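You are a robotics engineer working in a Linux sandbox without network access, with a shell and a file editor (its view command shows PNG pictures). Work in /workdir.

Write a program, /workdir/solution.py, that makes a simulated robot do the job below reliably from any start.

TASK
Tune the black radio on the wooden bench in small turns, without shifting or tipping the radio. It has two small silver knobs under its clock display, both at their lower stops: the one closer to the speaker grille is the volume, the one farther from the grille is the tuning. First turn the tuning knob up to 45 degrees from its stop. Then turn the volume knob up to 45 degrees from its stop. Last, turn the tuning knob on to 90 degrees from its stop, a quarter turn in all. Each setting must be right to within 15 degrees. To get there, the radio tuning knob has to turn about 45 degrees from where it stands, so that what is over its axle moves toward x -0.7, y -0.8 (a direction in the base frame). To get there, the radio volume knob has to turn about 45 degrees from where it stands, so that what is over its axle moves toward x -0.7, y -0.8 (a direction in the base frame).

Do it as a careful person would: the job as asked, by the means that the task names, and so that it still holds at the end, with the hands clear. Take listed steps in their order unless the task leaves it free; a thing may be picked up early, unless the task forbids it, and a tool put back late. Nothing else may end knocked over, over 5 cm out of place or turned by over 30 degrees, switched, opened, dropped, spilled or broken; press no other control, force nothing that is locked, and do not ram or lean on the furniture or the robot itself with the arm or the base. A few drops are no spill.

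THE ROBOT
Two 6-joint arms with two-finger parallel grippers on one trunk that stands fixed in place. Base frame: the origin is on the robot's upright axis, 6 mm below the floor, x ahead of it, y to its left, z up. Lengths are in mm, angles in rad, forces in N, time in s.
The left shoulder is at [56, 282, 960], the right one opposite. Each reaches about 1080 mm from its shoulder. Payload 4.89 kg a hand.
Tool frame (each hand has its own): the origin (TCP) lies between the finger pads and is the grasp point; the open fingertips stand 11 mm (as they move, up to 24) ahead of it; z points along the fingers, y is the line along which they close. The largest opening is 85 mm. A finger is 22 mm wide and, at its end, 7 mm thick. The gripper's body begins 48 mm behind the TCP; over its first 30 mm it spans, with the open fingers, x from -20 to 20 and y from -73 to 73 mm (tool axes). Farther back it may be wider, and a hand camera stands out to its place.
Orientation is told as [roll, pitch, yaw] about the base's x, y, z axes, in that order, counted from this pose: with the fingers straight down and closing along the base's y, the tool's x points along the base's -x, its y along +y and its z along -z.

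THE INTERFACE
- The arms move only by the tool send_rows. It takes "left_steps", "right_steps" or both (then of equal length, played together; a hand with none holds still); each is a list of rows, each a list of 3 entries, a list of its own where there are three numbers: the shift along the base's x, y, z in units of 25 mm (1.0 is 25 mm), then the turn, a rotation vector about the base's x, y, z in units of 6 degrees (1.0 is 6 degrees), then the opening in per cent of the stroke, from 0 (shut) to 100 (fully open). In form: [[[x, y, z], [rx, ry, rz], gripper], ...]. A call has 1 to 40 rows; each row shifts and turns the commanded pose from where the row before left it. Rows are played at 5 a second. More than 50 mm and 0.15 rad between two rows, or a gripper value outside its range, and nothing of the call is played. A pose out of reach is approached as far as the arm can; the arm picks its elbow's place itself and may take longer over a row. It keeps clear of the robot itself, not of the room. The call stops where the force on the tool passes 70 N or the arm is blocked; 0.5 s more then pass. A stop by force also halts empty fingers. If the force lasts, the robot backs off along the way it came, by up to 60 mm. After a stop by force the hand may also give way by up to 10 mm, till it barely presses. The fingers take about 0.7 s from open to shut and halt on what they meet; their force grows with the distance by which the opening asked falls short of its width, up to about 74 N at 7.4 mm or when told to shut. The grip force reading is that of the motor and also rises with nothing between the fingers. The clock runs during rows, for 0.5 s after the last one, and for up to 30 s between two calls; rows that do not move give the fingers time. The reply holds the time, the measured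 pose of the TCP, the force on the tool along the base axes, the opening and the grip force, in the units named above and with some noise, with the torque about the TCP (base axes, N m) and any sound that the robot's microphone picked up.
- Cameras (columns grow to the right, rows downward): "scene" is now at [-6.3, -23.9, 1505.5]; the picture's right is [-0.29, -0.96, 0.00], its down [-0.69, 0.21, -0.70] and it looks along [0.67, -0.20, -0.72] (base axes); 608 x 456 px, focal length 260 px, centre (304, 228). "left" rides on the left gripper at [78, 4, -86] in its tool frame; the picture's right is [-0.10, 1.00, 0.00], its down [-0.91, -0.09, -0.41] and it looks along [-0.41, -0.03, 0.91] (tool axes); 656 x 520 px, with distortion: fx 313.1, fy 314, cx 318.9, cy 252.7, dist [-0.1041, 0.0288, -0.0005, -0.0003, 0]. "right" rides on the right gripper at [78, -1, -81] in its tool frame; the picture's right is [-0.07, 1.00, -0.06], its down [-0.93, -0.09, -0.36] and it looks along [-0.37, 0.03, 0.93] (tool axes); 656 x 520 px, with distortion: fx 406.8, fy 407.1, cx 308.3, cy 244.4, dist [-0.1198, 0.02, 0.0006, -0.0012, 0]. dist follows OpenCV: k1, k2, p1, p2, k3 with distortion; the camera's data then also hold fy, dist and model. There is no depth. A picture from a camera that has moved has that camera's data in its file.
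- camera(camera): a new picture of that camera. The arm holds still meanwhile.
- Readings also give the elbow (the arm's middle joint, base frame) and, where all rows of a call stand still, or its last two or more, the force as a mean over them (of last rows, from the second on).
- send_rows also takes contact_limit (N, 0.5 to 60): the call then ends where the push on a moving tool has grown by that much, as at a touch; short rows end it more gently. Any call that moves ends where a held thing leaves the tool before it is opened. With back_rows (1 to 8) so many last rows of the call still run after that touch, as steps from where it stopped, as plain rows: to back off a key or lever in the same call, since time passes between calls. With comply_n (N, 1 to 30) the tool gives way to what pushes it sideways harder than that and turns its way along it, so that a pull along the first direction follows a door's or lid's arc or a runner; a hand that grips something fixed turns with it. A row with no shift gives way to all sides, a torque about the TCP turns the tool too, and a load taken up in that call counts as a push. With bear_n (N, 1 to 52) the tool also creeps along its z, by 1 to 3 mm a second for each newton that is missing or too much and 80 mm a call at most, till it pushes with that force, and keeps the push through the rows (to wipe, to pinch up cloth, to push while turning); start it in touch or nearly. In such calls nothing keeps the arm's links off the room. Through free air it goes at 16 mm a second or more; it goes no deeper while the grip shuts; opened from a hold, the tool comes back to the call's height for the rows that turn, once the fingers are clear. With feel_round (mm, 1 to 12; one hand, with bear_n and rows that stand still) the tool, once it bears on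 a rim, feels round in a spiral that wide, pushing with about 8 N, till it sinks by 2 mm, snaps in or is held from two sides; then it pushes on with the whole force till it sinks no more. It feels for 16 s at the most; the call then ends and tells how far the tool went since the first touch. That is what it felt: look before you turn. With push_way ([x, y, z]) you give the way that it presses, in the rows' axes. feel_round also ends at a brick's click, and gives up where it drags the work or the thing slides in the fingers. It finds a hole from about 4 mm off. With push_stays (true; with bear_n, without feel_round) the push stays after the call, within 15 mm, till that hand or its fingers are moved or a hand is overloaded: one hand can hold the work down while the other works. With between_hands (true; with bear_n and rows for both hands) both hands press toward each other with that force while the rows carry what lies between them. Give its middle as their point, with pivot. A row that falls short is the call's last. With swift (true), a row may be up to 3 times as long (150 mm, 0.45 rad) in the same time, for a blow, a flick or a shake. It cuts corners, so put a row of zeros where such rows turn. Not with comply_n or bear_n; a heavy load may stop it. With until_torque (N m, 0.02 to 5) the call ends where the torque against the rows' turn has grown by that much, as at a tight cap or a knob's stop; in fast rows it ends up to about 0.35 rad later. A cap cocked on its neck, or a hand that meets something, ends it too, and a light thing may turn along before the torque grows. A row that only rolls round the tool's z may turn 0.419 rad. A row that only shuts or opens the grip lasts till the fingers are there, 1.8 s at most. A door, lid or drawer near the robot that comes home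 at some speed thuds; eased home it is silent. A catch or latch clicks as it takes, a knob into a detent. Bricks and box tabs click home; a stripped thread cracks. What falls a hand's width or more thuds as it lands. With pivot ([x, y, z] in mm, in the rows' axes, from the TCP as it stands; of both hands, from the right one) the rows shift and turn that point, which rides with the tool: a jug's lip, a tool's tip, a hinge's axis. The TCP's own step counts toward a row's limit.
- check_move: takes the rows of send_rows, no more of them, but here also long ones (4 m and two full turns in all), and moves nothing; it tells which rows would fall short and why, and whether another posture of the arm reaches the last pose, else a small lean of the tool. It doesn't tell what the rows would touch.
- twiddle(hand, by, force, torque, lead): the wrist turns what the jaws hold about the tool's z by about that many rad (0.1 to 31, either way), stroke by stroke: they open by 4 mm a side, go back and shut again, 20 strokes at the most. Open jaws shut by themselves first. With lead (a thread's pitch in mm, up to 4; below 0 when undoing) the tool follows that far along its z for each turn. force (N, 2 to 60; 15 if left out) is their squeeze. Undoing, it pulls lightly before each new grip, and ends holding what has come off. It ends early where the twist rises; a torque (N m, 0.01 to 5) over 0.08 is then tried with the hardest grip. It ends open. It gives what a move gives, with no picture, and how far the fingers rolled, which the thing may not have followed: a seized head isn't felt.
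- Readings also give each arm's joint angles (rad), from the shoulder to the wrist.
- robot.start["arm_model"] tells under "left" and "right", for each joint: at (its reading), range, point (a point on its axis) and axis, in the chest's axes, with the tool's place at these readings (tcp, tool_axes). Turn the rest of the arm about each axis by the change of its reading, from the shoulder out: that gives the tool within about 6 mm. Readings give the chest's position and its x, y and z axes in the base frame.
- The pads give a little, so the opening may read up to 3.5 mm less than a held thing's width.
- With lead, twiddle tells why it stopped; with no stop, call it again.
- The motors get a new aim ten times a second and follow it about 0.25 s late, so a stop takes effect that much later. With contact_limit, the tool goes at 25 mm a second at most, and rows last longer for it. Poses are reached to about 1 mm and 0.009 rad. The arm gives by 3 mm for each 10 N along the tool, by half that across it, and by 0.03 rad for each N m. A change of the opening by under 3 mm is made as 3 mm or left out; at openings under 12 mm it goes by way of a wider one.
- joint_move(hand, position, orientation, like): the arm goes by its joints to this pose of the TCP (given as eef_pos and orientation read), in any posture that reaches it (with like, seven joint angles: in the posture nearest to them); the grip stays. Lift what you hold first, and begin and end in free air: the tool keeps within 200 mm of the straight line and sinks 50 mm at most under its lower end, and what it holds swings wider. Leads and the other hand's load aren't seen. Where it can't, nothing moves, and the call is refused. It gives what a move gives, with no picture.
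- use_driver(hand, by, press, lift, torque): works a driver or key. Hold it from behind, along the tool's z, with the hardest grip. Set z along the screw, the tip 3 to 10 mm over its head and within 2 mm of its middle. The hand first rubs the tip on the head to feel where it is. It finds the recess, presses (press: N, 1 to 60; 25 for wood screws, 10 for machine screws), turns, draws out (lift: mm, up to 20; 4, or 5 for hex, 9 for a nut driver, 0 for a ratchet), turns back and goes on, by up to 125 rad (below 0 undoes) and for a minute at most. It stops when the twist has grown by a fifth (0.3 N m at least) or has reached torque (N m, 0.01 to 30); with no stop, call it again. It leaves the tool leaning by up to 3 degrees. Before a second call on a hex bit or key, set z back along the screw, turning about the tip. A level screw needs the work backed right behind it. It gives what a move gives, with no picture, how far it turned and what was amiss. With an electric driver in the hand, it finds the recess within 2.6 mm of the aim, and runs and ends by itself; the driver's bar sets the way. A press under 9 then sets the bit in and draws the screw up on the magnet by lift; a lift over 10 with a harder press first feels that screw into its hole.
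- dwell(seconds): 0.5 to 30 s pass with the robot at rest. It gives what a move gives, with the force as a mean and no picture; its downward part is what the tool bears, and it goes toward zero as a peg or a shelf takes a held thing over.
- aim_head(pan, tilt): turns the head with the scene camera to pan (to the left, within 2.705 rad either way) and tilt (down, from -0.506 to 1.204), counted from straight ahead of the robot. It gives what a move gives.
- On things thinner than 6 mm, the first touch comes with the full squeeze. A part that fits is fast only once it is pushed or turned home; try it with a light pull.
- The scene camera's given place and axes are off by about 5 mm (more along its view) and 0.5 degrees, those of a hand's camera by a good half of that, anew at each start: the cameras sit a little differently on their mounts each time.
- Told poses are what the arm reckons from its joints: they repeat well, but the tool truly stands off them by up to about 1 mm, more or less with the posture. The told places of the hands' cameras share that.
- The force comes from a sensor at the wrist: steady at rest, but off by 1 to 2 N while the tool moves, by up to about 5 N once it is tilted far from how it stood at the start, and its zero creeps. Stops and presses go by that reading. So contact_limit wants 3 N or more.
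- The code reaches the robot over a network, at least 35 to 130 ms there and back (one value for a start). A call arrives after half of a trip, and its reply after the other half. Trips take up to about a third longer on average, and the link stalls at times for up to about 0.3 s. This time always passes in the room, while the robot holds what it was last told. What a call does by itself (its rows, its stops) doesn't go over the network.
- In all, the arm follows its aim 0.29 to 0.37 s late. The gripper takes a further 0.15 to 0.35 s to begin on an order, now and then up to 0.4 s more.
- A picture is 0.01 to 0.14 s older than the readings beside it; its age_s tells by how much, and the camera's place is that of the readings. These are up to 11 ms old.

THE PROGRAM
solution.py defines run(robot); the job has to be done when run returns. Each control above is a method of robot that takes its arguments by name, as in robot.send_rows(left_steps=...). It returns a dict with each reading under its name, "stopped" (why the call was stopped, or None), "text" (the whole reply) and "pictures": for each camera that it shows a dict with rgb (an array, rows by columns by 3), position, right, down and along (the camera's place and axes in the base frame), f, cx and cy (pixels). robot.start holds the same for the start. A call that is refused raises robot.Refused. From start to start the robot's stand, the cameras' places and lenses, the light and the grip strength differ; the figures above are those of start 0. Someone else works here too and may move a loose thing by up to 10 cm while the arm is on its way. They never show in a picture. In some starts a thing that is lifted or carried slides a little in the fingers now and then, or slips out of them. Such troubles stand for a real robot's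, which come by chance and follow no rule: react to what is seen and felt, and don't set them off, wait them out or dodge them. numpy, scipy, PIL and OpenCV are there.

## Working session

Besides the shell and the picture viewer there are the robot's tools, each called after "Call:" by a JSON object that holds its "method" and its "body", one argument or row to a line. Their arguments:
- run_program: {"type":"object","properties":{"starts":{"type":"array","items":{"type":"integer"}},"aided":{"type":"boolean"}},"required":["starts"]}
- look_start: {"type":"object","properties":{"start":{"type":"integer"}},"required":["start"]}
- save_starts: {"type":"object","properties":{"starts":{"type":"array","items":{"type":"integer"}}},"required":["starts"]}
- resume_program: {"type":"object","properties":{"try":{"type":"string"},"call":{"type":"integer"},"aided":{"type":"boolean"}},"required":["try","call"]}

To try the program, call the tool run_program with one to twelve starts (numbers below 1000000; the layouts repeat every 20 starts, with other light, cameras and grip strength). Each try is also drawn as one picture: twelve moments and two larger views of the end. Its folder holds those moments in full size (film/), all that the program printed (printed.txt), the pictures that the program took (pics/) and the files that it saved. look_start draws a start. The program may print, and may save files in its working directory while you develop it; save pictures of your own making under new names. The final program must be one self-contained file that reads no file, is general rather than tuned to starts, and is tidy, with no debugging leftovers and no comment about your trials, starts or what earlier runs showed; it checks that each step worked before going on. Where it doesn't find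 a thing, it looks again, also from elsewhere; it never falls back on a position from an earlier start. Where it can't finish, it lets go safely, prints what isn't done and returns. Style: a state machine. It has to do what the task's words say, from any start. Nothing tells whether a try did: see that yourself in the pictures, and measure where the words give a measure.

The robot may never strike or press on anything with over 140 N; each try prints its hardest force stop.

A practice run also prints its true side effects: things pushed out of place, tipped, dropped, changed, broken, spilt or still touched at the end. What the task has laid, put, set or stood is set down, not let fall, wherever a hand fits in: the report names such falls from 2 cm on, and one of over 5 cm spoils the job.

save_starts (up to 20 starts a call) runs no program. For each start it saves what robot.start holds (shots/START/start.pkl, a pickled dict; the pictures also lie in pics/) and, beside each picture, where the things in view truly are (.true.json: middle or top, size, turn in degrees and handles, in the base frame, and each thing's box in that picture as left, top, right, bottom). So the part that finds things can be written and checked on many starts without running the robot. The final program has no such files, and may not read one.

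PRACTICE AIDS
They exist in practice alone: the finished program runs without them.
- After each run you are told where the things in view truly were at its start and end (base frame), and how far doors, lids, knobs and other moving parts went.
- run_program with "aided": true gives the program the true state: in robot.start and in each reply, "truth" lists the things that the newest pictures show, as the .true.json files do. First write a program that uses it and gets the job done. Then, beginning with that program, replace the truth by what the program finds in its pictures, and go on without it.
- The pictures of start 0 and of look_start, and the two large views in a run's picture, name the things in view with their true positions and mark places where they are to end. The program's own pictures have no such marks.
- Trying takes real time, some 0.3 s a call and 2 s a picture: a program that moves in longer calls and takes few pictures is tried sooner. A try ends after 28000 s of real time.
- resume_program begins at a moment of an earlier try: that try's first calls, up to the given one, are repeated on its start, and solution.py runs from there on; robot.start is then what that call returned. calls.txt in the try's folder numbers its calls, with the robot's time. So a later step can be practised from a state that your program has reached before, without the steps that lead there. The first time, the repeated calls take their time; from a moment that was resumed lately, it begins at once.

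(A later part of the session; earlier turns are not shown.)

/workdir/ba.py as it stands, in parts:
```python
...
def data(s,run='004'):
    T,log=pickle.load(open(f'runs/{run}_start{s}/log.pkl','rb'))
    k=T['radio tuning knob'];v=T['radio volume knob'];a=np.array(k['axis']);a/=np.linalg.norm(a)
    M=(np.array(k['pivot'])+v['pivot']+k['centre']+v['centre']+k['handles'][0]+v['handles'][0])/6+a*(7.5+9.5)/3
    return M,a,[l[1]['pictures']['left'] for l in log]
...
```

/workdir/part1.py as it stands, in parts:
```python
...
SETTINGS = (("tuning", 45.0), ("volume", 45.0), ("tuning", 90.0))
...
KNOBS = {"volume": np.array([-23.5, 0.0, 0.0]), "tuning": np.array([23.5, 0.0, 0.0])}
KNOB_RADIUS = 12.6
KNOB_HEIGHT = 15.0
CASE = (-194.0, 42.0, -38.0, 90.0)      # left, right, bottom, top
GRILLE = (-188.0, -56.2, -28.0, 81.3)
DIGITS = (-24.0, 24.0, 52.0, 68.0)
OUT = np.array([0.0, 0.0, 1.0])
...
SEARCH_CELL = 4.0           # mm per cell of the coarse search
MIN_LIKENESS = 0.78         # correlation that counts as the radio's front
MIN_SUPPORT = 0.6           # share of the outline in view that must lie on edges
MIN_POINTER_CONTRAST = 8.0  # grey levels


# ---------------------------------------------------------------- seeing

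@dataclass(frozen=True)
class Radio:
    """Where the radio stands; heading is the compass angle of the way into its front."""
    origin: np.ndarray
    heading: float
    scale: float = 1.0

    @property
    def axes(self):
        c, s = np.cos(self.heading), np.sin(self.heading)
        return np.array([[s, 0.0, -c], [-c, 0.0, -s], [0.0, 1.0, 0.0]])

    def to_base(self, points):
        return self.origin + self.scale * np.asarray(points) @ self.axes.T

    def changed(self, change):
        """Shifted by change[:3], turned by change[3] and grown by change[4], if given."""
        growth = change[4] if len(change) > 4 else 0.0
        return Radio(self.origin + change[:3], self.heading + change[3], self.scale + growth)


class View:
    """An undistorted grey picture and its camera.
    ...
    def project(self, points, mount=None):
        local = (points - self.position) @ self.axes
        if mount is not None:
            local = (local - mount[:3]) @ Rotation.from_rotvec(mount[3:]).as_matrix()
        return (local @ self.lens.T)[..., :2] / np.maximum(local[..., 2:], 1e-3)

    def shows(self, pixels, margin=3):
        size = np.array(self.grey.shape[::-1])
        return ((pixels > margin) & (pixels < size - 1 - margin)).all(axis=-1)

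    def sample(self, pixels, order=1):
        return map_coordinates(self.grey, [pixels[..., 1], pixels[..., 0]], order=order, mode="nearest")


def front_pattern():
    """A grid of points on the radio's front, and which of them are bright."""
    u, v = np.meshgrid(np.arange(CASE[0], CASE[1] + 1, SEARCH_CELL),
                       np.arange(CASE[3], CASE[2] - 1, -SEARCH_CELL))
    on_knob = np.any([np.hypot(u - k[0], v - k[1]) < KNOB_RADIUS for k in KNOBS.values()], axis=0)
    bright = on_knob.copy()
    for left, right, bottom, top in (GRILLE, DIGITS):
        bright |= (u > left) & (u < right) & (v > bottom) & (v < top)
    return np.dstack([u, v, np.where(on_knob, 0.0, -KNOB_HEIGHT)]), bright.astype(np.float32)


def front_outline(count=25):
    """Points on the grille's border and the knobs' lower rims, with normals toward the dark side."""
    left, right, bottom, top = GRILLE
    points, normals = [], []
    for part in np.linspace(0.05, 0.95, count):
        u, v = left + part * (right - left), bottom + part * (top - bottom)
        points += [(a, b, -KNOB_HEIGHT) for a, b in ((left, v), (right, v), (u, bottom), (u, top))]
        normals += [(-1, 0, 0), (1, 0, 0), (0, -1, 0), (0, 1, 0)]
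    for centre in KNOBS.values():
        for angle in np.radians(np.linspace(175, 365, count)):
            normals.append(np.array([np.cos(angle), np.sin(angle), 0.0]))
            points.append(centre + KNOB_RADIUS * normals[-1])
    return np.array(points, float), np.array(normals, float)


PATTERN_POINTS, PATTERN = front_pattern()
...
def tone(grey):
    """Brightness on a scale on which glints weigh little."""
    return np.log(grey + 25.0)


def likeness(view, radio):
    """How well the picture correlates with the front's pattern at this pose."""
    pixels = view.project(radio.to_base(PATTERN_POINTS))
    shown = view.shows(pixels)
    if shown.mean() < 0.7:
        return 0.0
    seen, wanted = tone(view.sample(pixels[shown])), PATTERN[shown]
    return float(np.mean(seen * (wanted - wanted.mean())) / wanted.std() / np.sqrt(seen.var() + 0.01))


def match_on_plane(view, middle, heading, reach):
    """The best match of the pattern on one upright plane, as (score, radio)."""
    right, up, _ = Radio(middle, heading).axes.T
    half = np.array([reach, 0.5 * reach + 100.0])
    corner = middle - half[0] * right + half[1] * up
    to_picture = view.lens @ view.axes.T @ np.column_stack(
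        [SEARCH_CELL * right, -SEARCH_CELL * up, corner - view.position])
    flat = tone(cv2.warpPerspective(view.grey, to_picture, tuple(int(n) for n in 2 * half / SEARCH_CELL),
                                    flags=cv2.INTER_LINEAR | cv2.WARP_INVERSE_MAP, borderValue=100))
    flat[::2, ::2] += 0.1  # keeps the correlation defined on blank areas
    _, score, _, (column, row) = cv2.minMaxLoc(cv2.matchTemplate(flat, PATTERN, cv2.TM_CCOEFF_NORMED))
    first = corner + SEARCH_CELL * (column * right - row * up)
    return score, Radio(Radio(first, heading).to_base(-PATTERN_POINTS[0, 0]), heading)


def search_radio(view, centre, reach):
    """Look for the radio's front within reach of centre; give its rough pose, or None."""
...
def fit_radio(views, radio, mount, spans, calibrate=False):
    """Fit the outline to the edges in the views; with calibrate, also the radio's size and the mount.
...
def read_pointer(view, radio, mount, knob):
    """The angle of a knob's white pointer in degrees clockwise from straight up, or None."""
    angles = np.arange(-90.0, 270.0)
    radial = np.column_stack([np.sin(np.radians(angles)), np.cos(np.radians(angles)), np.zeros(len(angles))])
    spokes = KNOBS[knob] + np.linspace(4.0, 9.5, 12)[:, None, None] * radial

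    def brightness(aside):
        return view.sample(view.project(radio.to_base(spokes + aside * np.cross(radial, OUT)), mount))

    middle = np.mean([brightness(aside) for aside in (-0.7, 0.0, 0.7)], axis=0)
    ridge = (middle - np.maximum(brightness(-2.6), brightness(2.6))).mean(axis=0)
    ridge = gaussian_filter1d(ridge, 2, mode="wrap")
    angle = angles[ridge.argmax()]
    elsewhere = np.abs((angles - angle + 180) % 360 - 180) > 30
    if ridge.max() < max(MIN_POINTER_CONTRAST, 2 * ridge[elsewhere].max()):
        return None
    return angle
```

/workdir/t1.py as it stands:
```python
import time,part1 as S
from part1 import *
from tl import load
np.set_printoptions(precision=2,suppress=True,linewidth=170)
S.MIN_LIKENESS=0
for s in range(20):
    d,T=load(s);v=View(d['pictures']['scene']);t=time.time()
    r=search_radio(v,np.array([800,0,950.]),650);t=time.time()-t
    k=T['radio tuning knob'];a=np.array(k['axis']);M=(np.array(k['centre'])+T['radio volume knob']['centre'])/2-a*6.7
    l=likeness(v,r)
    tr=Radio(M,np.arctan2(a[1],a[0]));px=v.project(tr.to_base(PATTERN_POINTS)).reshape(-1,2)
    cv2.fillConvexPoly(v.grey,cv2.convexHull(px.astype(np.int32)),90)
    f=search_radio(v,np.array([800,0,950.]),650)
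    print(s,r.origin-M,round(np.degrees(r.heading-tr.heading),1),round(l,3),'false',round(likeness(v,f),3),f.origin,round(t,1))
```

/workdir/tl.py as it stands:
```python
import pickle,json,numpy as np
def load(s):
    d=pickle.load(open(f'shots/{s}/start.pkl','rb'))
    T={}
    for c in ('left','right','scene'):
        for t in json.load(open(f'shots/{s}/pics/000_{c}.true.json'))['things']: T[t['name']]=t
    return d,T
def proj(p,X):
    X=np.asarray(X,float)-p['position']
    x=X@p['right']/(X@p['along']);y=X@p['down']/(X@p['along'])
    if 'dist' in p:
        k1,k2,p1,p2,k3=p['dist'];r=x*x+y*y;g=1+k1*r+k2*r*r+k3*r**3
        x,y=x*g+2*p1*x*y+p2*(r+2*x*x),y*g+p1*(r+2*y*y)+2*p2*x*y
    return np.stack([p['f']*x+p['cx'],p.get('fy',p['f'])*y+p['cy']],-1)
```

```bash
cd /workdir; python3 - <<'E'
s=open('part1.py').read()
i=s.index("def likeness");j=s.index("def match_on_plane")
s=s[:i]+'''def likeness(view, radio):
    """How well the picture correlates with the pattern: the mean over the whole, the display and the knobs."""
    pixels = view.project(radio.to_base(PATTERN_POINTS))
    shown = view.shows(pixels)
    tones = tone(view.sample(pixels))
    beside_grille = PATTERN_POINTS[..., 0] > GRILLE[1] + SEARCH_CELL
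    upper = PATTERN_POINTS[..., 1] > DIGITS[2] / 2
    scores = []
    for part in (np.ones_like(shown), beside_grille & upper, beside_grille & ~upper):
        seen, wanted = tones[part & shown], PATTERN[part & shown]
        if shown[part].mean() < 0.7:
            return 0.0
        scores.append(np.mean(seen * (wanted - wanted.mean())) / np.sqrt(wanted.var() * (seen.var() + 0.01)))
    return float(np.mean(scores))


'''+s[j:]
open('part1.py','w').write(s)
E
OMP_NUM_THREADS=1 python3 t1.py
cat > t2.py <<'E'
import time,pickle,part1 as S
from part1 import *
from ba import data
S.MIN_LIKENESS=0
for s in (0,16,5,10,17,14):
    M,a,pics=data(s);M=M-a*15.1;V=[View(p) for p in pics];tr=Radio(M,np.arctan2(a[1],a[0]))
    e=lambda r:(str((r.origin-M)@tr.axes),round(float(np.degrees(r.heading-tr.heading)),2),round(float(r.scale),3))
    t=time.time()
    r=search_radio(V[0],M+[20,20,10],250);print(s,'search',e(r),round(likeness(V[0],r),2),round(time.time()-t,1))
    r,m=fit_radio(V[:1],r,np.zeros(6),(6,3,2));print('  one',e(r))
    for idx in ([0,1,2,3,4],[0,1,5,3,6],[0,2,4,5,6],range(10)):
        t=time.time();r2,m=fit_radio([V[i] for i in idx],r,np.zeros(6),(8,5,3,2,1.5),True);print('  cal',idx,e(r2),m[:3],round(time.time()-t,1))
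    print('  track',[e(fit_radio([V[i]],r2,m,(3,1.5))[0])[:2] for i in (1,7,8,9)])
    print('  ptr',[(read_pointer(v,r2,m,'volume'),read_pointer(v,r2,m,'tuning')) for v in V].__repr__().replace('np.float64',''))
E
OMP_NUM_THREADS=1 python3 t2.py
```

```text
0 [ 71.77   7.32 -33.96] 3.8 0.728 false 0.258 [1402.83 -289.94 1081.87] 1.1
1 [ 28.79   2.12 -20.6 ] 2.4 0.719 false 0.392 [1750.18  276.67 1193.85] 1.1
0 search ('[  3.16  -3.79 -13.22]', 1.82, 1.0) 0.79 0.3
  one ('[2.69 2.99 0.66]', -0.37, 1.0)
  cal [0, 1, 2, 3, 4] ('[ 1.15  0.18 -0.79]', 0.31, 1.005) [ 0.99  1.17 -0.42] 0.2
  cal [0, 1, 5, 3, 6] ('[ 1.37 -0.22  0.43]', 0.32, 1.005) [ 1.21  2.32 -1.06] 0.2
  cal [0, 2, 4, 5, 6] ('[ 1.26 -0.29  0.35]', 0.28, 1.004) [ 1.11  2.3  -0.81] 0.2
  cal range(0, 10) ('[ 1.07 -0.3   0.09]', 0.35, 1.0) [1.19 1.89 0.35] 0.5
  track [('[ 1.04 -0.37 -0.04]', 0.34), ('[ 1.01 -0.34  0.08]', 0.3), ('[ 0.91 -0.49 -0.  ]', 0.35), ('[ 1.19 -0.52 -0.25]', 0.5)]
  ptr [((-3.0), (-1.0)), ((-3.0), (1.0)), ((-9.0), (-7.0)), ((0.0), (3.0)), ((6.0), (8.0)), ((2.0), (5.0)), ((-4.0), (1.0)), ((-5.0), (1.0)), ((1.0), (4.0)), ((-4.0), (0.0))]
16 search ('[  1.55 -11.09 -24.61]', 2.2, 1.0) 0.75 0.3
  one ('[ 0.63 -3.42 -7.32]', 0.28, 1.0)
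  cal [0, 1, 2, 3, 4] ('[ 0.63  0.44 -1.22]', 0.02, 0.999) [-0.5  0.4 -6.4] 0.2
  cal [0, 1, 5, 3, 6] ('[ 1.46 -0.65  0.36]', -0.01, 0.998) [ 0.59  2.62 -6.39] 0.2
  cal [0, 2, 4, 5, 6] ('[ 1.18 -0.32  1.19]', -0.12, 0.998) [ 0.38  2.8  -7.13] 0.2
  cal range(0, 10) ('[ 1.21 -0.45  0.76]', 0.02, 0.998) [ 0.36  2.46 -7.03] 0.5
  track [('[ 1.16 -0.54  0.81]', -0.06), ('[ 1.41 -0.73  0.27]', 0.04), ('[ 1.17 -0.7   0.01]', 0.21), ('[ 1.15 -0.84  0.32]', 0.16)]
  ptr [((-4.0), (2.0)), ((-1.0), (3.0)), ((-5.0), (-5.0)), ((3.0), (8.0)), ((8.0), (9.0)), ((3.0), (5.0)), ((-2.0), (2.0)), ((-1.0), (4.0)), ((2.0), (4.0)), ((-5.0), (-1.0))]
5 search ('[ -0.46  -4.39 -15.2 ]', 1.49, 1.0) 0.77 0.3
  one ('[-1.52  2.64 -0.16]', -0.05, 1.0)
  cal [0, 1, 2, 3, 4] ('[ 0.51  0.28 -0.64]', 0.29, 0.995) [2.94 0.79 2.8 ] 0.2
  cal [0, 1, 5, 3, 6] ('[0.21 0.22 0.36]', 0.2, 0.996) [2.45 1.3  1.81] 0.2
  cal [0, 2, 4, 5, 6] ('[ 0.3  -0.01 -0.12]', 0.31, 0.996) [2.65 1.39 1.98] 0.2
  cal range(0, 10) ('[ 0.48 -0.1  -0.07]', 0.29, 1.0) [2.52 1.45 1.17] 0.5
  track [('[ 0.6  -0.11 -0.02]', 0.27), ('[ 0.44 -0.32 -0.05]', 0.04), ('[ 0.38 -0.13 -0.  ]', 0.13), ('[ 0.44 -0.27 -0.31]', 0.45)]
  ptr [((-4.0), (-1.0)), ((1.0), (6.0)), ((-8.0), (-5.0)), ((3.0), (8.0)), ((10.0), (13.0)), ((3.0), (6.0)), ((-2.0), (1.0)), ((-5.0), (2.0)), ((3.0), (7.0)), ((-7.0), (0.0))]
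10 search ('[ -2.    -1.57 -15.7 ]', 1.37, 1.0) 0.77 0.3
  one ('[-2.18  5.69  0.03]', -0.12, 1.0)
  cal [0, 1, 2, 3, 4] ('[ 0.51  0.2  -0.49]', 0.41, 0.999) [2.24 1.82 2.23] 0.2
  cal [0, 1, 5, 3, 6] ('[0.29 0.18 0.16]', 0.33, 1.0) [1.96 2.32 1.39] 0.2
  cal [0, 2, 4, 5, 6] ('[0.36 0.06 0.  ]', 0.36, 1.0) [2.1  2.2  1.46] 0.2
  cal range(0, 10) ('[ 0.42  0.03 -0.06]', 0.42, 1.0) [2.27 2.48 1.53] 0.4
  track [('[0.4  0.   0.05]', 0.38), ('[ 0.35 -0.11 -0.05]', 0.38), ('[ 0.41 -0.05 -0.23]', 0.4), ('[ 0.57  0.11 -0.31]', 0.5)]
  ptr [((-4.0), (-2.0)), ((-1.0), (3.0)), ((-8.0), (-6.0)), ((0.0), (5.0)), ((9.0), (12.0)), ((2.0), (5.0)), ((-2.0), (1.0)), ((-6.0), (0.0)), ((3.0), (6.0)), ((-6.0), (-1.0))]
17 search ('[ -3.92  -8.11 -18.14]', 1.19, 1.0) 0.79 0.3
  one ('[-3.89 -0.37 -2.88]', -0.37, 1.0)
  cal [0, 1, 2, 3, 4] ('[0.15 0.45 0.62]', 0.45, 1.004) [ 1.87  0.01 -7.49] 0.2
  cal [0, 1, 5, 3, 6] ('[0.71 0.45 0.1 ]', 0.3, 1.004) [ 2.38  0.01 -6.81] 0.2
  cal [0, 2, 4, 5, 6] ('[0.6  0.59 0.52]', 0.31, 1.004) [ 2.28 -0.08 -7.19] 0.2
  cal range(0, 10) ('[0.31 0.66 0.27]', 0.37, 0.999) [ 2.25 -0.07 -6.06] 0.4
  track [('[0.17 0.65 0.25]', 0.3), ('[0.27 0.4  0.11]', 0.28), ('[ 0.2   0.56 -0.26]', 0.41), ('[ 0.32  0.42 -0.04]', 0.55)]
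  ptr [((-5.0), (-3.0)), ((-3.0), (0.0)), ((-9.0), (-7.0)), ((1.0), (4.0)), ((7.0), (10.0)), ((1.0), (2.0)), ((-3.0), (0.0)), ((-5.0), (0.0)), ((0.0), (2.0)), ((-6.0), (-2.0))]
14 search ('[ -2.09  -7.27 -13.63]', 1.64, 1.0) 0.79 0.3
  one ('[-2.06 -0.03  1.17]', 0.4, 1.0)
  cal [0, 1, 2, 3, 4] ('[ 0.56  1.47 -0.72]', 0.55, 1.003) [ 2.12 -1.57 -0.6 ] 0.2
  cal [0, 1, 5, 3, 6] ('[ 0.5   1.05 -0.59]', 0.55, 1.003) [ 2.24 -0.93 -0.51] 0.3
  cal [0, 2, 4, 5, 6] ('[ 0.52  1.3  -0.07]', 0.54, 1.003) [ 2.15 -1.09 -1.02] 0.3
  cal range(0, 10) ('[ 0.44  1.31 -0.26]', 0.53, 1.001) [ 2.09 -1.27 -0.33] 0.5
  track [('[ 0.35  1.28 -0.39]', 0.54), ('[ 0.28  0.82 -0.46]', 0.37), ('[ 0.44  1.23 -0.54]', 0.58), ('[ 0.5   1.3  -0.22]', 0.65)]
  ptr [((-3.0), (-1.0)), ((-3.0), (1.0)), ((-8.0), (-7.0)), ((-1.0), (4.0)), ((10.0), (17.0)), ((1.0), (4.0)), ((-4.0), (0.0)), ((-6.0), (0.0)), ((1.0), (6.0)), ((-7.0), (-2.0))]Traceback (most recent call last):
  File "/workdir/t1.py", line 14, in <module>
    print(s,r.origin-M,round(np.degrees(r.heading-tr.heading),1),round(l,3),'false',round(likeness(v,f),3),f.origin,round(t,1))
                                                                                          ~~~~~~~~^^^^^
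  File "/workdir/part1.py", line 129, in likeness
    pixels = view.project(radio.to_base(PATTERN_POINTS))
                          ^^^^^^^^^^^^^
AttributeError: 'NoneType' object has no attribute 'to_base'
```

```bash
cd /workdir; sed -i 's/spokes = KNOBS\[knob\] + np/spokes = KNOBS[knob] + POINTER_HEIGHT * OUT + np/; s/^KNOB_HEIGHT = 15.0/KNOB_HEIGHT = 15.0\nPOINTER_HEIGHT = 1.8/' part1.py
cat > t3.py <<'E'
import time,pickle,part1 as S
from part1 import *
from ba import data
from PIL import Image
D=[];ims=[]
for s in (0,16,5,10,17,14):
    M,a,pics=data(s);M=M-a*15.1;V=[View(p) for p in pics];tr=Radio(M,np.arctan2(a[1],a[0]))
    r,m=fit_radio(V,tr,np.zeros(6),(8,5,3,2,1.5),True);D.append((V,r,m))
    u,v=np.meshgrid(np.arange(-210,60,.2),np.arange(110,-50,-.2))
    ims.append(V[1].sample(V[1].project(r.to_base(np.dstack([u,v,0*u-15])),m)))
Image.fromarray(np.mean(ims,0).astype(np.uint8)).save('pics/r.png')
for h in (1,1.5,2,2.25,2.5,3):
    S.POINTER_HEIGHT=h
    A=np.array([[[read_pointer(v,r,m,k) for k in KNOBS] for v in V] for V,r,m in D],float)
    print(h,np.nanmean(A,(0,1)).round(1),np.nanstd(A,(0,1)).round(1),np.isnan(A).sum(),np.nanmean(A,0).round().T.tolist())
E
python3 t3.py
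```

```text
1 [-1.8 -0.3] [2.1 2.4] 0 [[-4.0, -2.0, -3.0, -0.0, 2.0, -0.0, -2.0, -4.0, -0.0, -4.0], [-2.0, -0.0, -4.0, 2.0, 3.0, 1.0, -1.0, -1.0, 1.0, -2.0]]
1.5 [-2.  -1.5] [1.5 1.6] 0 [[-3.0, -3.0, -1.0, -1.0, -2.0, -1.0, -2.0, -3.0, -1.0, -3.0], [-2.0, -2.0, -3.0, 0.0, -1.0, -1.0, -2.0, -1.0, -1.0, -2.0]]
2 [-2.2 -2.7] [1.8 1.7] 0 [[-3.0, -3.0, 2.0, -1.0, -4.0, -2.0, -2.0, -2.0, -2.0, -2.0], [-3.0, -3.0, -2.0, -2.0, -5.0, -3.0, -2.0, -2.0, -3.0, -2.0]]
2.25 [-2.3 -3.3] [2.4 2.1] 0 [[-3.0, -4.0, 2.0, -1.0, -6.0, -3.0, -2.0, -2.0, -3.0, -2.0], [-3.0, -4.0, -1.0, -2.0, -7.0, -4.0, -3.0, -2.0, -4.0, -3.0]]
2.5 [-2.4 -3.9] [2.8 2.5] 0 [[-3.0, -4.0, 3.0, -2.0, -8.0, -4.0, -2.0, -2.0, -3.0, -1.0], [-3.0, -4.0, -0.0, -4.0, -9.0, -5.0, -3.0, -3.0, -5.0, -3.0]]
3 [-2.7 -4.9] [4.  3.6] 0 [[-3.0, -4.0, 6.0, -2.0, -11.0, -4.0, -2.0, -1.0, -4.0, 0.0], [-4.0, -5.0, 1.0, -4.0, -13.0, -6.0, -4.0, -3.0, -7.0, -3.0]]
```

View /workdir/pics/r.png

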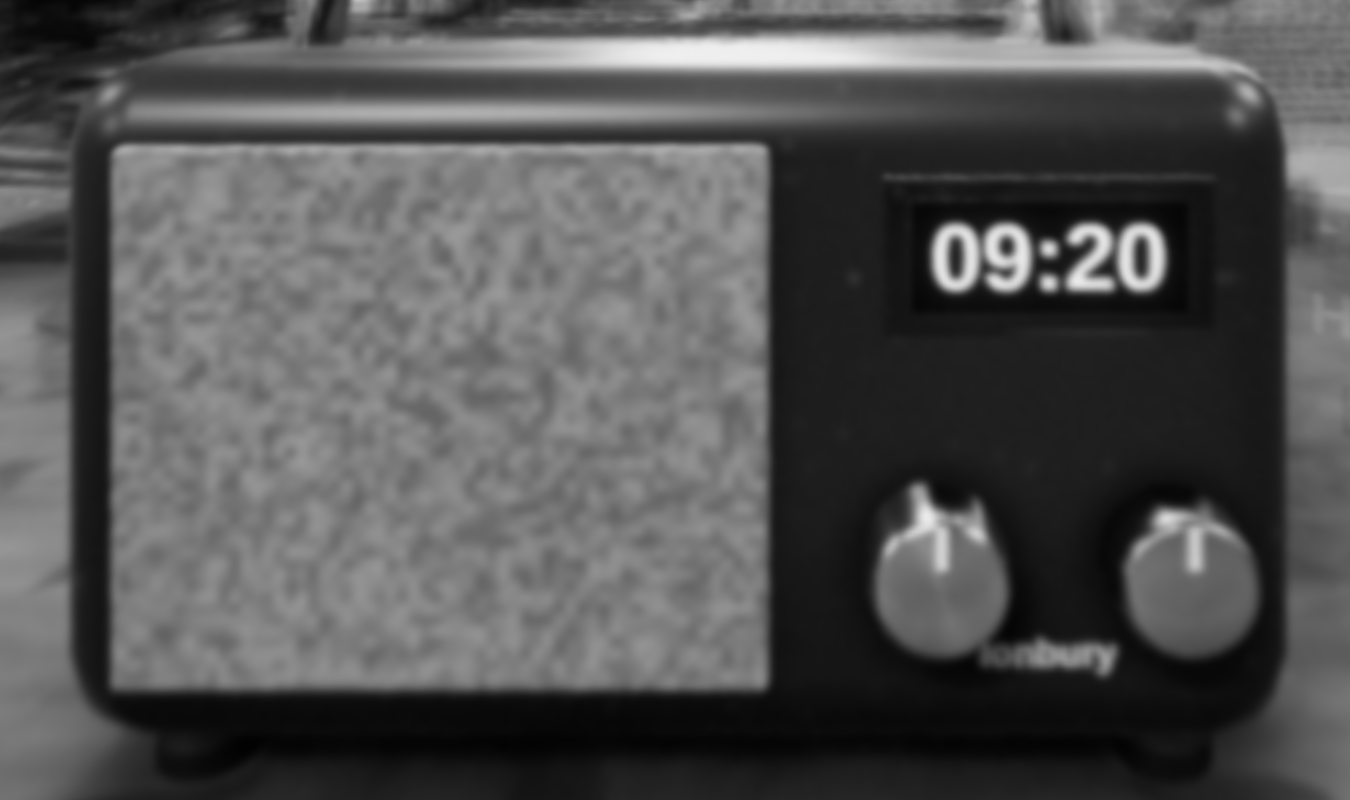

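```bash
cd /workdir; python3 - <<'E'
s=open('part1.py').read()
s=s.replace("POINTER_HEIGHT = 1.8","POINTER_HEIGHT = 1.5").replace("(-24.0, 24.0, 52.0, 68.0)","(-24.0, 24.0, 51.0, 66.0)").replace("MIN_LIKENESS = 0.78 ","MIN_LIKENESS = 0.55 ")
i=s.index("def front_pattern");j=s.index("def front_outline")
s=s[:i]+'''def front_pattern():
    """A grid of points on the radio's front, and their brightness from 0 to 1."""
    u, v = np.meshgrid(np.arange(CASE[0], CASE[1] + 1, SEARCH_CELL),
                       np.arange(CASE[3], CASE[2] - 1, -SEARCH_CELL))
    inside = [KNOB_RADIUS - np.hypot(u - centre[0], v - centre[1]) for centre in KNOBS.values()]
    near_knob = np.max(inside, axis=0) > -KNOB_RADIUS / 2
    inside += [np.min([u - left, right - u, v - bottom, top - v], axis=0)
               for left, right, bottom, top in (GRILLE, DIGITS)]
    brightness = np.clip(0.5 + np.max(inside, axis=0) / SEARCH_CELL, 0, 1)
    return np.dstack([u, v, np.where(near_knob, 0.0, -KNOB_HEIGHT)]), brightness.astype(np.float32)


'''+s[j:]
s=s.replace('''MIN_POINTER_CONTRAST = 8.0  # grey levels
''','''MIN_POINTER_CONTRAST = 8.0  # grey levels
WORKSPACE = (np.array([800.0, 0.0, 950.0]), 650.0)  # middle and reach of the space ahead of the robot
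HEAD_AIMS = ((0.0, 0.55), (0.5, 0.6), (-0.5, 0.6))  # pan, tilt
SURVEY_SPOTS = ((-40, 100, 280), (-140, 130, 300), (20, 160, 340))
INSPECTION_SPOTS = ((0, 0, 80), (-30, 15, 100), (10, 30, 85))
CALIBRATION_TARGET = np.array([-50.0, 25.0, 0.0])
CALIBRATION_DISTANCE = 130.0
CALIBRATION_ANGLES = ((0.0, 0.5, 0.0), (-0.35, 0.1, 0.7), (0.35, 0.1, -0.7), (0.0, 0.0, 0.0))  # yaw, dip, roll

# Moving.
FINGERS_DOWN = np.diag([-1.0, 1.0, -1.0])
FACING_FRONT = np.array([[0.0, 1.0, 0.0], [1.0, 0.0, 0.0], [0.0, 0.0, -1.0]])  # in the radio's axes, camera on top
WRIST_UP = [0.0, 0.4, 0.0, 1.8, 0.5, -0.8, 0.0]  # posture that keeps the wrist above a level hand
FULL_OPENING = 85.0
FINGER_REACH = 23.7         # from the TCP to the tips, at a knob's width
GRIP_DEPTH = 10.5           # how far the tips reach over a knob
FINGER_PLAY = 12.0          # opening beyond a knob's width, on the way in and out
SQUEEZE = 3.0               # opening short of a knob's width, to hold it
LINE_UP_DISTANCE = 45.0     # from the TCP to a knob's face, before going in
TOUCH_FORCE = 5.0           # N
MAX_TORQUE = 0.3            # N m
SMALL_TURN = 16.0           # degrees in one step, at most
MAX_STROKE = 50.0           # degrees in one grip: the gripper then stays clear of the bench
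SET_TOLERANCE = 7.0         # degrees within which a setting is accepted
HOLD_TOLERANCE = 11.0       # degrees within which it must stay afterwards
MAX_SETBACKS = 8
''')
open('part1.py','w').write(s)
E
cat > part2.py <<'E'


# ---------------------------------------------------------------- moving

def facing(radio, spot, yaw=0.0, dip=0.0, roll=0.0):
    """The tool's pose (position, axes) at a spot in the radio's axes, pointing at its front."""
    lean = Rotation.from_euler("XYZ", [yaw, -dip, roll]).as_matrix()
    return radio.to_base(spot), radio.axes @ FACING_FRONT @ lean


def drawn_back(pose, distance):
    position, axes = pose
    return position - distance * axes[:, 2], axes


def rows(shift, turn, opening, count):
    """Equal rows that add up to this shift and turn."""
    row = [(np.asarray(shift) / count / 25).tolist(), (np.degrees(turn) / count / 6).tolist(),
           float(100 * opening / FULL_OPENING)]
    return [row] * count


class Hand:
    """The left hand: its last reading, and the pose and opening that it was last sent to."""

    def __init__(self, robot):
        self.robot = robot
        self.reading = robot.start
        self.aim = self.pose
        self.opening = FULL_OPENING

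    @property
    def pose(self):
        turn = Rotation.from_euler("xyz", self.reading["left_orientation"]).as_matrix()
        return np.array(self.reading["left_eef_pos"], float), turn @ FINGERS_DOWN

    @property
    def force(self):
        return np.array(self.reading.get("left_mean force", self.reading["left_wrist_force"]), float)

    @property
    def width(self):
        return self.reading["left_gripper_width"]

    def look(self):
        return View(self.robot.camera(camera="left")["pictures"]["left"])

    def is_at(self, pose):
        position, axes = self.pose
        return (np.linalg.norm(position - pose[0]) < 4.0
                and Rotation.from_matrix(axes @ pose[1].T).magnitude() < 0.04)

    def swing(self, pose):
        """Go to the pose by the joints, into the wrist-up posture; tell whether it was reached."""
        with warnings.catch_warnings():
            warnings.simplefilter("ignore")  # a level hand is at gimbal lock, where any solution serves
            angles = Rotation.from_matrix(pose[1] @ FINGERS_DOWN).as_euler("xyz")
        try:
            self.reading = self.robot.joint_move(hand="left", position=pose[0].tolist(),
                                                 orientation=angles.tolist(), like=WRIST_UP)
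        except self.robot.Refused:
            return False
        self.aim = self.pose
        return self.is_at(pose)

    def move(self, pose, speed=100.0, turn_speed=0.6, **limits):
        """Go straight to the pose and come to rest; tell whether it was reached without a stop."""
        shift = pose[0] - self.aim[0]
        turn = Rotation.from_matrix(pose[1] @ self.aim[1].T).as_rotvec()
        seconds = max(np.linalg.norm(shift) / speed, np.linalg.norm(turn) / turn_speed)
        steps = rows(shift, turn, self.opening, int(np.clip(np.ceil(5 * seconds), 1, 38)))
        rest = rows(np.zeros(3), np.zeros(3), self.opening, 2)
        self.reading = self.robot.send_rows(left_steps=steps + rest, **limits)
        arrived = not self.reading["stopped"] and self.is_at(pose)
        self.aim = pose if arrived else self.pose
        return arrived

    def set_opening(self, opening):
        self.opening = opening
        self.reading = self.robot.send_rows(left_steps=rows(np.zeros(3), np.zeros(3), opening, 4))


# ---------------------------------------------------------------- the job

class GiveUp(Exception):
    """The job can't be finished; the text tells why."""


class Job:
    """The state machine: each state is a method that gives the next state, or None at the end."""

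    def __init__(self, robot):
        self.robot = robot
        self.hand = Hand(robot)
        self.radio = None
        self.mount = np.zeros(6)
        self.survey_view = None
        self.stops = None       # each pointer's direction at its lower stop
        self.done = 0           # how many of the settings were seen to be made
        self.knob = None        # the knob that is turned next,
        self.stroke = 0.0       # and by how many degrees
        self.strokes = 0        # grips spent on the present setting
        self.at_knob = False
        self.free_force = None  # what the wrist reads just before the fingers shut
        self.setbacks = 0

    def run(self):
        state = self.find
        try:
            while state:
                state = state()
        except (GiveUp, self.robot.Refused) as reason:
            left = ", ".join(f"{knob} knob to {angle:.0f} degrees" for knob, angle in SETTINGS[self.done:])
            print(f"Not done: {left} ({reason}).")
        finally:
            self.withdraw()

    def setback(self, reason, state):
        self.setbacks += 1
        if self.setbacks > MAX_SETBACKS:
            raise GiveUp(reason)
        print(f"Trying again: {reason}.")
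        return state

    # States

    def find(self):
        """Find the radio roughly with the head camera."""
        for picture in self.scene_pictures():
            self.radio = search_radio(View(picture), *WORKSPACE)
            if self.radio:
                return self.survey
        raise GiveUp("the radio is nowhere to be seen")

    def survey(self):
        """Face the radio from well away and find it with the hand camera."""
        for spot in SURVEY_SPOTS:
            if not self.hand.swing(facing(self.radio, spot)):
                continue
            self.hand.set_opening(FULL_OPENING)
            self.survey_view = self.hand.look()
            rough = search_radio(self.survey_view, self.radio.origin, 350.0)
            fit = rough and fit_radio([self.survey_view], rough, self.mount, (8, 5, 3, 2))
            if fit:
                self.radio = fit[0]
                return self.calibrate
        return self.setback("the hand camera doesn't show the radio", self.find)

    def calibrate(self):
        """Look from several sides, for the radio's exact pose and the camera's mount."""
        views = [self.survey_view]
        for angles in CALIBRATION_ANGLES:
            if not self.hand.move(drawn_back(facing(self.radio, CALIBRATION_TARGET, *angles), CALIBRATION_DISTANCE)):
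                return self.setback("a viewpoint wasn't reached", self.back_off)
            views.append(self.hand.look())
        fit = fit_radio(views, self.radio, self.mount, (8, 5, 3, 2, 1.5), calibrate=True)
        if not fit:
            return self.setback("the views of the radio don't agree", self.back_off)
        self.radio, self.mount = fit
        return self.inspect

    def inspect(self):
        """Read both pointers."""
        for spot in INSPECTION_SPOTS:
            if not self.hand.move(facing(self.radio, spot), contact_limit=TOUCH_FORCE):
                return self.setback("the hand was stopped in front of the radio", self.back_off)
            view = self.track()
            if not view:
                return self.setback("the radio isn't where it was", self.back_off)
            pointers = {knob: read_pointer(view, self.radio, self.mount, knob) for knob in KNOBS}
            if None not in pointers.values():
                self.stops = self.stops or pointers
                self.angles = {knob: pointers[knob] - self.stops[knob] for knob in KNOBS}
                return self.choose
        return self.setback("the pointers can't be read", self.back_off)

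    def choose(self):
        """Choose the next turn; a setting counts as made once it and the earlier ones are seen to hold."""
        for knob, wanted in dict(SETTINGS[:self.done + 1]).items():
            missing = wanted - self.angles[knob]
            if abs(missing) > (SET_TOLERANCE if knob == SETTINGS[self.done][0] else HOLD_TOLERANCE):
                self.knob, self.stroke = knob, float(np.clip(missing, -MAX_STROKE, MAX_STROKE))
                if self.strokes:
                    return self.setback(f"the {knob} knob is {abs(missing):.0f} degrees off", self.line_up)
                return self.line_up
        knob = SETTINGS[self.done][0]
        print(f"The {knob} knob stands at {self.angles[knob]:.0f} degrees.")
        self.done, self.strokes = self.done + 1, 0
        return self.choose if self.done < len(SETTINGS) else None

    def line_up(self):
        """Bring the fingers onto the knob's axis, rolled back by half the stroke, and look once more."""
        self.hand.opening = self.knob_width + FINGER_PLAY
        if not self.hand.move(self.before_knob(LINE_UP_DISTANCE), contact_limit=TOUCH_FORCE):
            return self.setback("the hand was stopped in front of the knob", self.back_off)
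        if not self.track():
            return self.setback("the radio isn't where it was", self.back_off)
        return self.take

    def take(self):
        """Go in over the knob and shut the fingers lightly on it."""
        self.at_knob = True
        if not self.hand.move(self.before_knob(FINGER_REACH - GRIP_DEPTH), speed=15.0, contact_limit=TOUCH_FORCE):
            return self.setback("the fingers met something on the way in", self.back_off)
        self.free_force = self.hand.force
        self.hand.look()
        self.hand.set_opening(self.knob_width - SQUEEZE)
        return self.turn

    def turn(self):
        """Roll the wrist through the stroke in small steps."""
        self.strokes += 1
        count = int(np.ceil(abs(self.stroke) / SMALL_TURN))
        step = Rotation.from_euler("z", self.stroke / count, degrees=True).as_matrix()
        for _ in range(count):
            position, axes = self.hand.aim
            if not self.hand.move((position, axes @ step), turn_speed=0.3, until_torque=MAX_TORQUE):
                break
        return self.release

    def release(self):
        self.leave_knob()
        return self.inspect

    def back_off(self):
        """Get well away from the radio, to look for it anew."""
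        self.withdraw()
        return self.survey

    # Steps that the states share

    @property
    def knob_width(self):
        return 2 * KNOB_RADIUS * self.radio.scale

    def before_knob(self, distance):
        return drawn_back(facing(self.radio, KNOBS[self.knob], roll=-np.radians(self.stroke) / 2), distance)

    def scene_pictures(self):
        """Pictures of the head camera: from several aims, and then again with the hands out of its way."""
        if not self.setbacks:
            yield self.robot.start["pictures"]["scene"]
        for hands_aside in (False, True):
            if hands_aside:
                self.move_hands_aside()
            for pan, tilt in HEAD_AIMS:
                self.robot.aim_head(pan=pan, tilt=tilt)
                yield self.robot.camera(camera="scene")["pictures"]["scene"]

    def move_hands_aside(self):
        for shift in np.array([[-60.0, 0.0, 150.0], [-40.0, 150.0, 0.0]]):
            self.robot.send_rows(right_steps=rows(shift * [1, -1, 1], np.zeros(3), FULL_OPENING, 8))
            self.hand.move((self.hand.aim[0] + shift, self.hand.aim[1]))

    def track(self):
        """Take a picture and refresh the radio's pose; give the view, or None if the radio isn't there."""
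        view = self.hand.look()
        fit = fit_radio([view], self.radio, self.mount, (3, 1.5))
        if not fit:
            return None
        self.radio = fit[0]
        return view

    def leave_knob(self):
        """Open the fingers and, once they are seen to be open, draw them straight off the knob."""
        for _ in range(3):
            self.hand.set_opening(self.knob_width + FINGER_PLAY)
            if self.hand.width > self.knob_width + FINGER_PLAY / 2:
                break
        self.hand.move(drawn_back(self.hand.aim, LINE_UP_DISTANCE), speed=40.0)
        self.at_knob = False

    def withdraw(self):
        """Let go, and draw the hand straight out from the radio's front."""
        if self.at_knob:
            self.leave_knob()
        if self.radio:
            position, axes = self.hand.aim
            out = self.radio.axes @ OUT
            missing = 220.0 - (position - self.radio.origin) @ out
            if missing > 0:
                self.hand.move((position + missing * (out + [0.0, 0.0, 0.3]), axes))


def run(robot):
    Job(robot).run()
E
cat > shim.py <<'E'


np.set_printoptions(precision=1,suppress=True,linewidth=170)
_mv,_so,_tr=Hand.move,Hand.set_opening,Job.track
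def _rep(h,tag,pose):
    p,A=h.pose;r=h.reading
    print(' ',tag,'t',r['clock'],'err',(p-pose[0])@A,Rotation.from_matrix(pose[1].T@A).as_rotvec()*1000,'F',h.force@A,'T',np.array(r['left_torque'])@A*100,'w',h.width,r['left_grasp_force'],r['stopped'] or '')
def mv(h,pose,*a,**k):
    o=_mv(h,pose,*a,**k);import sys;_rep(h,sys._getframe(1).f_code.co_name,pose);return o
def so(h,o):
    _so(h,o);_rep(h,'open%.1f'%o,h.aim)
Hand.move,Hand.set_opening=mv,so
E
cat part1.py part2.py shim.py > solution.py; sed -i 's/S.MIN_LIKENESS=0/S.MIN_LIKENESS=-1/' t1.py;  OMP_NUM_THREADS=1 python3 t1.py; python3 t2.py | grep search
```

```text
0 [ 46.74   7.63 -18.52] 2.3 0.738 false 0.268 [1328.8  -276.61 1100.01] 1.1
1 [ 12.89   3.27 -10.23] 1.6 0.73 false 0.4 [1711.33  269.63 1201.75] 1.1
2 [ 24.2   -8.16 -29.14] 0.8 0.732 false 0.0 [1367.64  100.35 1253.  ] 0.9
3 [ 23.85   4.91 -10.52] 1.3 0.73 false 0.271 [1364.96 -391.75  777.25] 1.1
4 [ 33.12   7.62 -20.69] 0.8 0.675 false 0.372 [1454.95  -35.2   502.71] 1.0
5 [ 44.61  10.54 -10.5 ] 1.8 0.743 false 0.488 [ 822.88 -255.9   814.27] 1.1
6 [ 26.69  -2.79 -14.69] 1.2 0.709 false 0.272 [888.38  51.63 958.65] 1.1
7 [  3.47  -4.61 -14.89] 0.7 0.749 false 0.383 [2112.75 -719.48   28.95] 1.1
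8 [24.35  0.47 -8.73] 0.4 0.741 false 0.323 [1135.52  114.8   840.72] 1.1
9 [ 28.74   3.51 -27.23] 1.2 0.761 false 0.37 [1467.08  190.05 1239.01] 1.1
10 [ 42.21   1.3  -14.44] 1.1 0.724 false 0.334 [ 847.66 -189.91  753.3 ] 1.1
11 [ 15.87  -1.25 -15.43] 0.8 0.748 false 0.379 [ 791.05 -265.02  492.54] 1.1
12 [14.79 -8.25 -6.87] 0.2 0.769 false 0.385 [1784.27  141.06 1204.56] 1.0
13 [ 13.18   4.99 -19.85] 0.8 0.72 false 0.423 [ 982.   -336.81 1161.6 ] 1.2
14 [ 25.71  12.11 -11.68] 1.5 0.736 false 0.0 [1508.74  109.1  1241.  ] 1.1
15 [ 28.43   0.67 -21.71] 1.1 0.727 false 0.334 [ 754.34 -171.17  536.4 ] 1.0
16 [ 29.39   0.64 -26.61] 1.5 0.734 false 0.394 [1541.42  309.25 1259.45] 1.0
17 [ 21.62   6.75 -21.11] 1.7 0.737 false 0.32 [1308.8  -522.24  790.98] 1.1
18 [5.69 4.44 0.46] 0.5 0.694 false 0.37 [1744.38  153.46 1225.72] 1.1
19 [ 14.56  -2.34 -17.62] 0.4 0.729 false 0.262 [1179.93   78.78  843.85] 1.1
0 search ('[ 2.78 -0.99 -8.99]', 1.76, 1.0) 0.8 0.3
16 search ('[  1.4   -7.98 -18.42]', 2.74, 1.0) 0.74 0.3
5 search ('[-1.21 -0.84 -9.09]', 2.11, 1.0) 0.77 0.3
10 search ('[-1.9   1.57 -9.79]', 2.12, 1.0) 0.77 0.3
17 search ('[ -3.78  -4.84 -13.11]', 1.86, 1.0) 0.79 0.3
14 search ('[-2.42 -2.35 -5.26]', 1.59, 1.0) 0.79 0.3
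```

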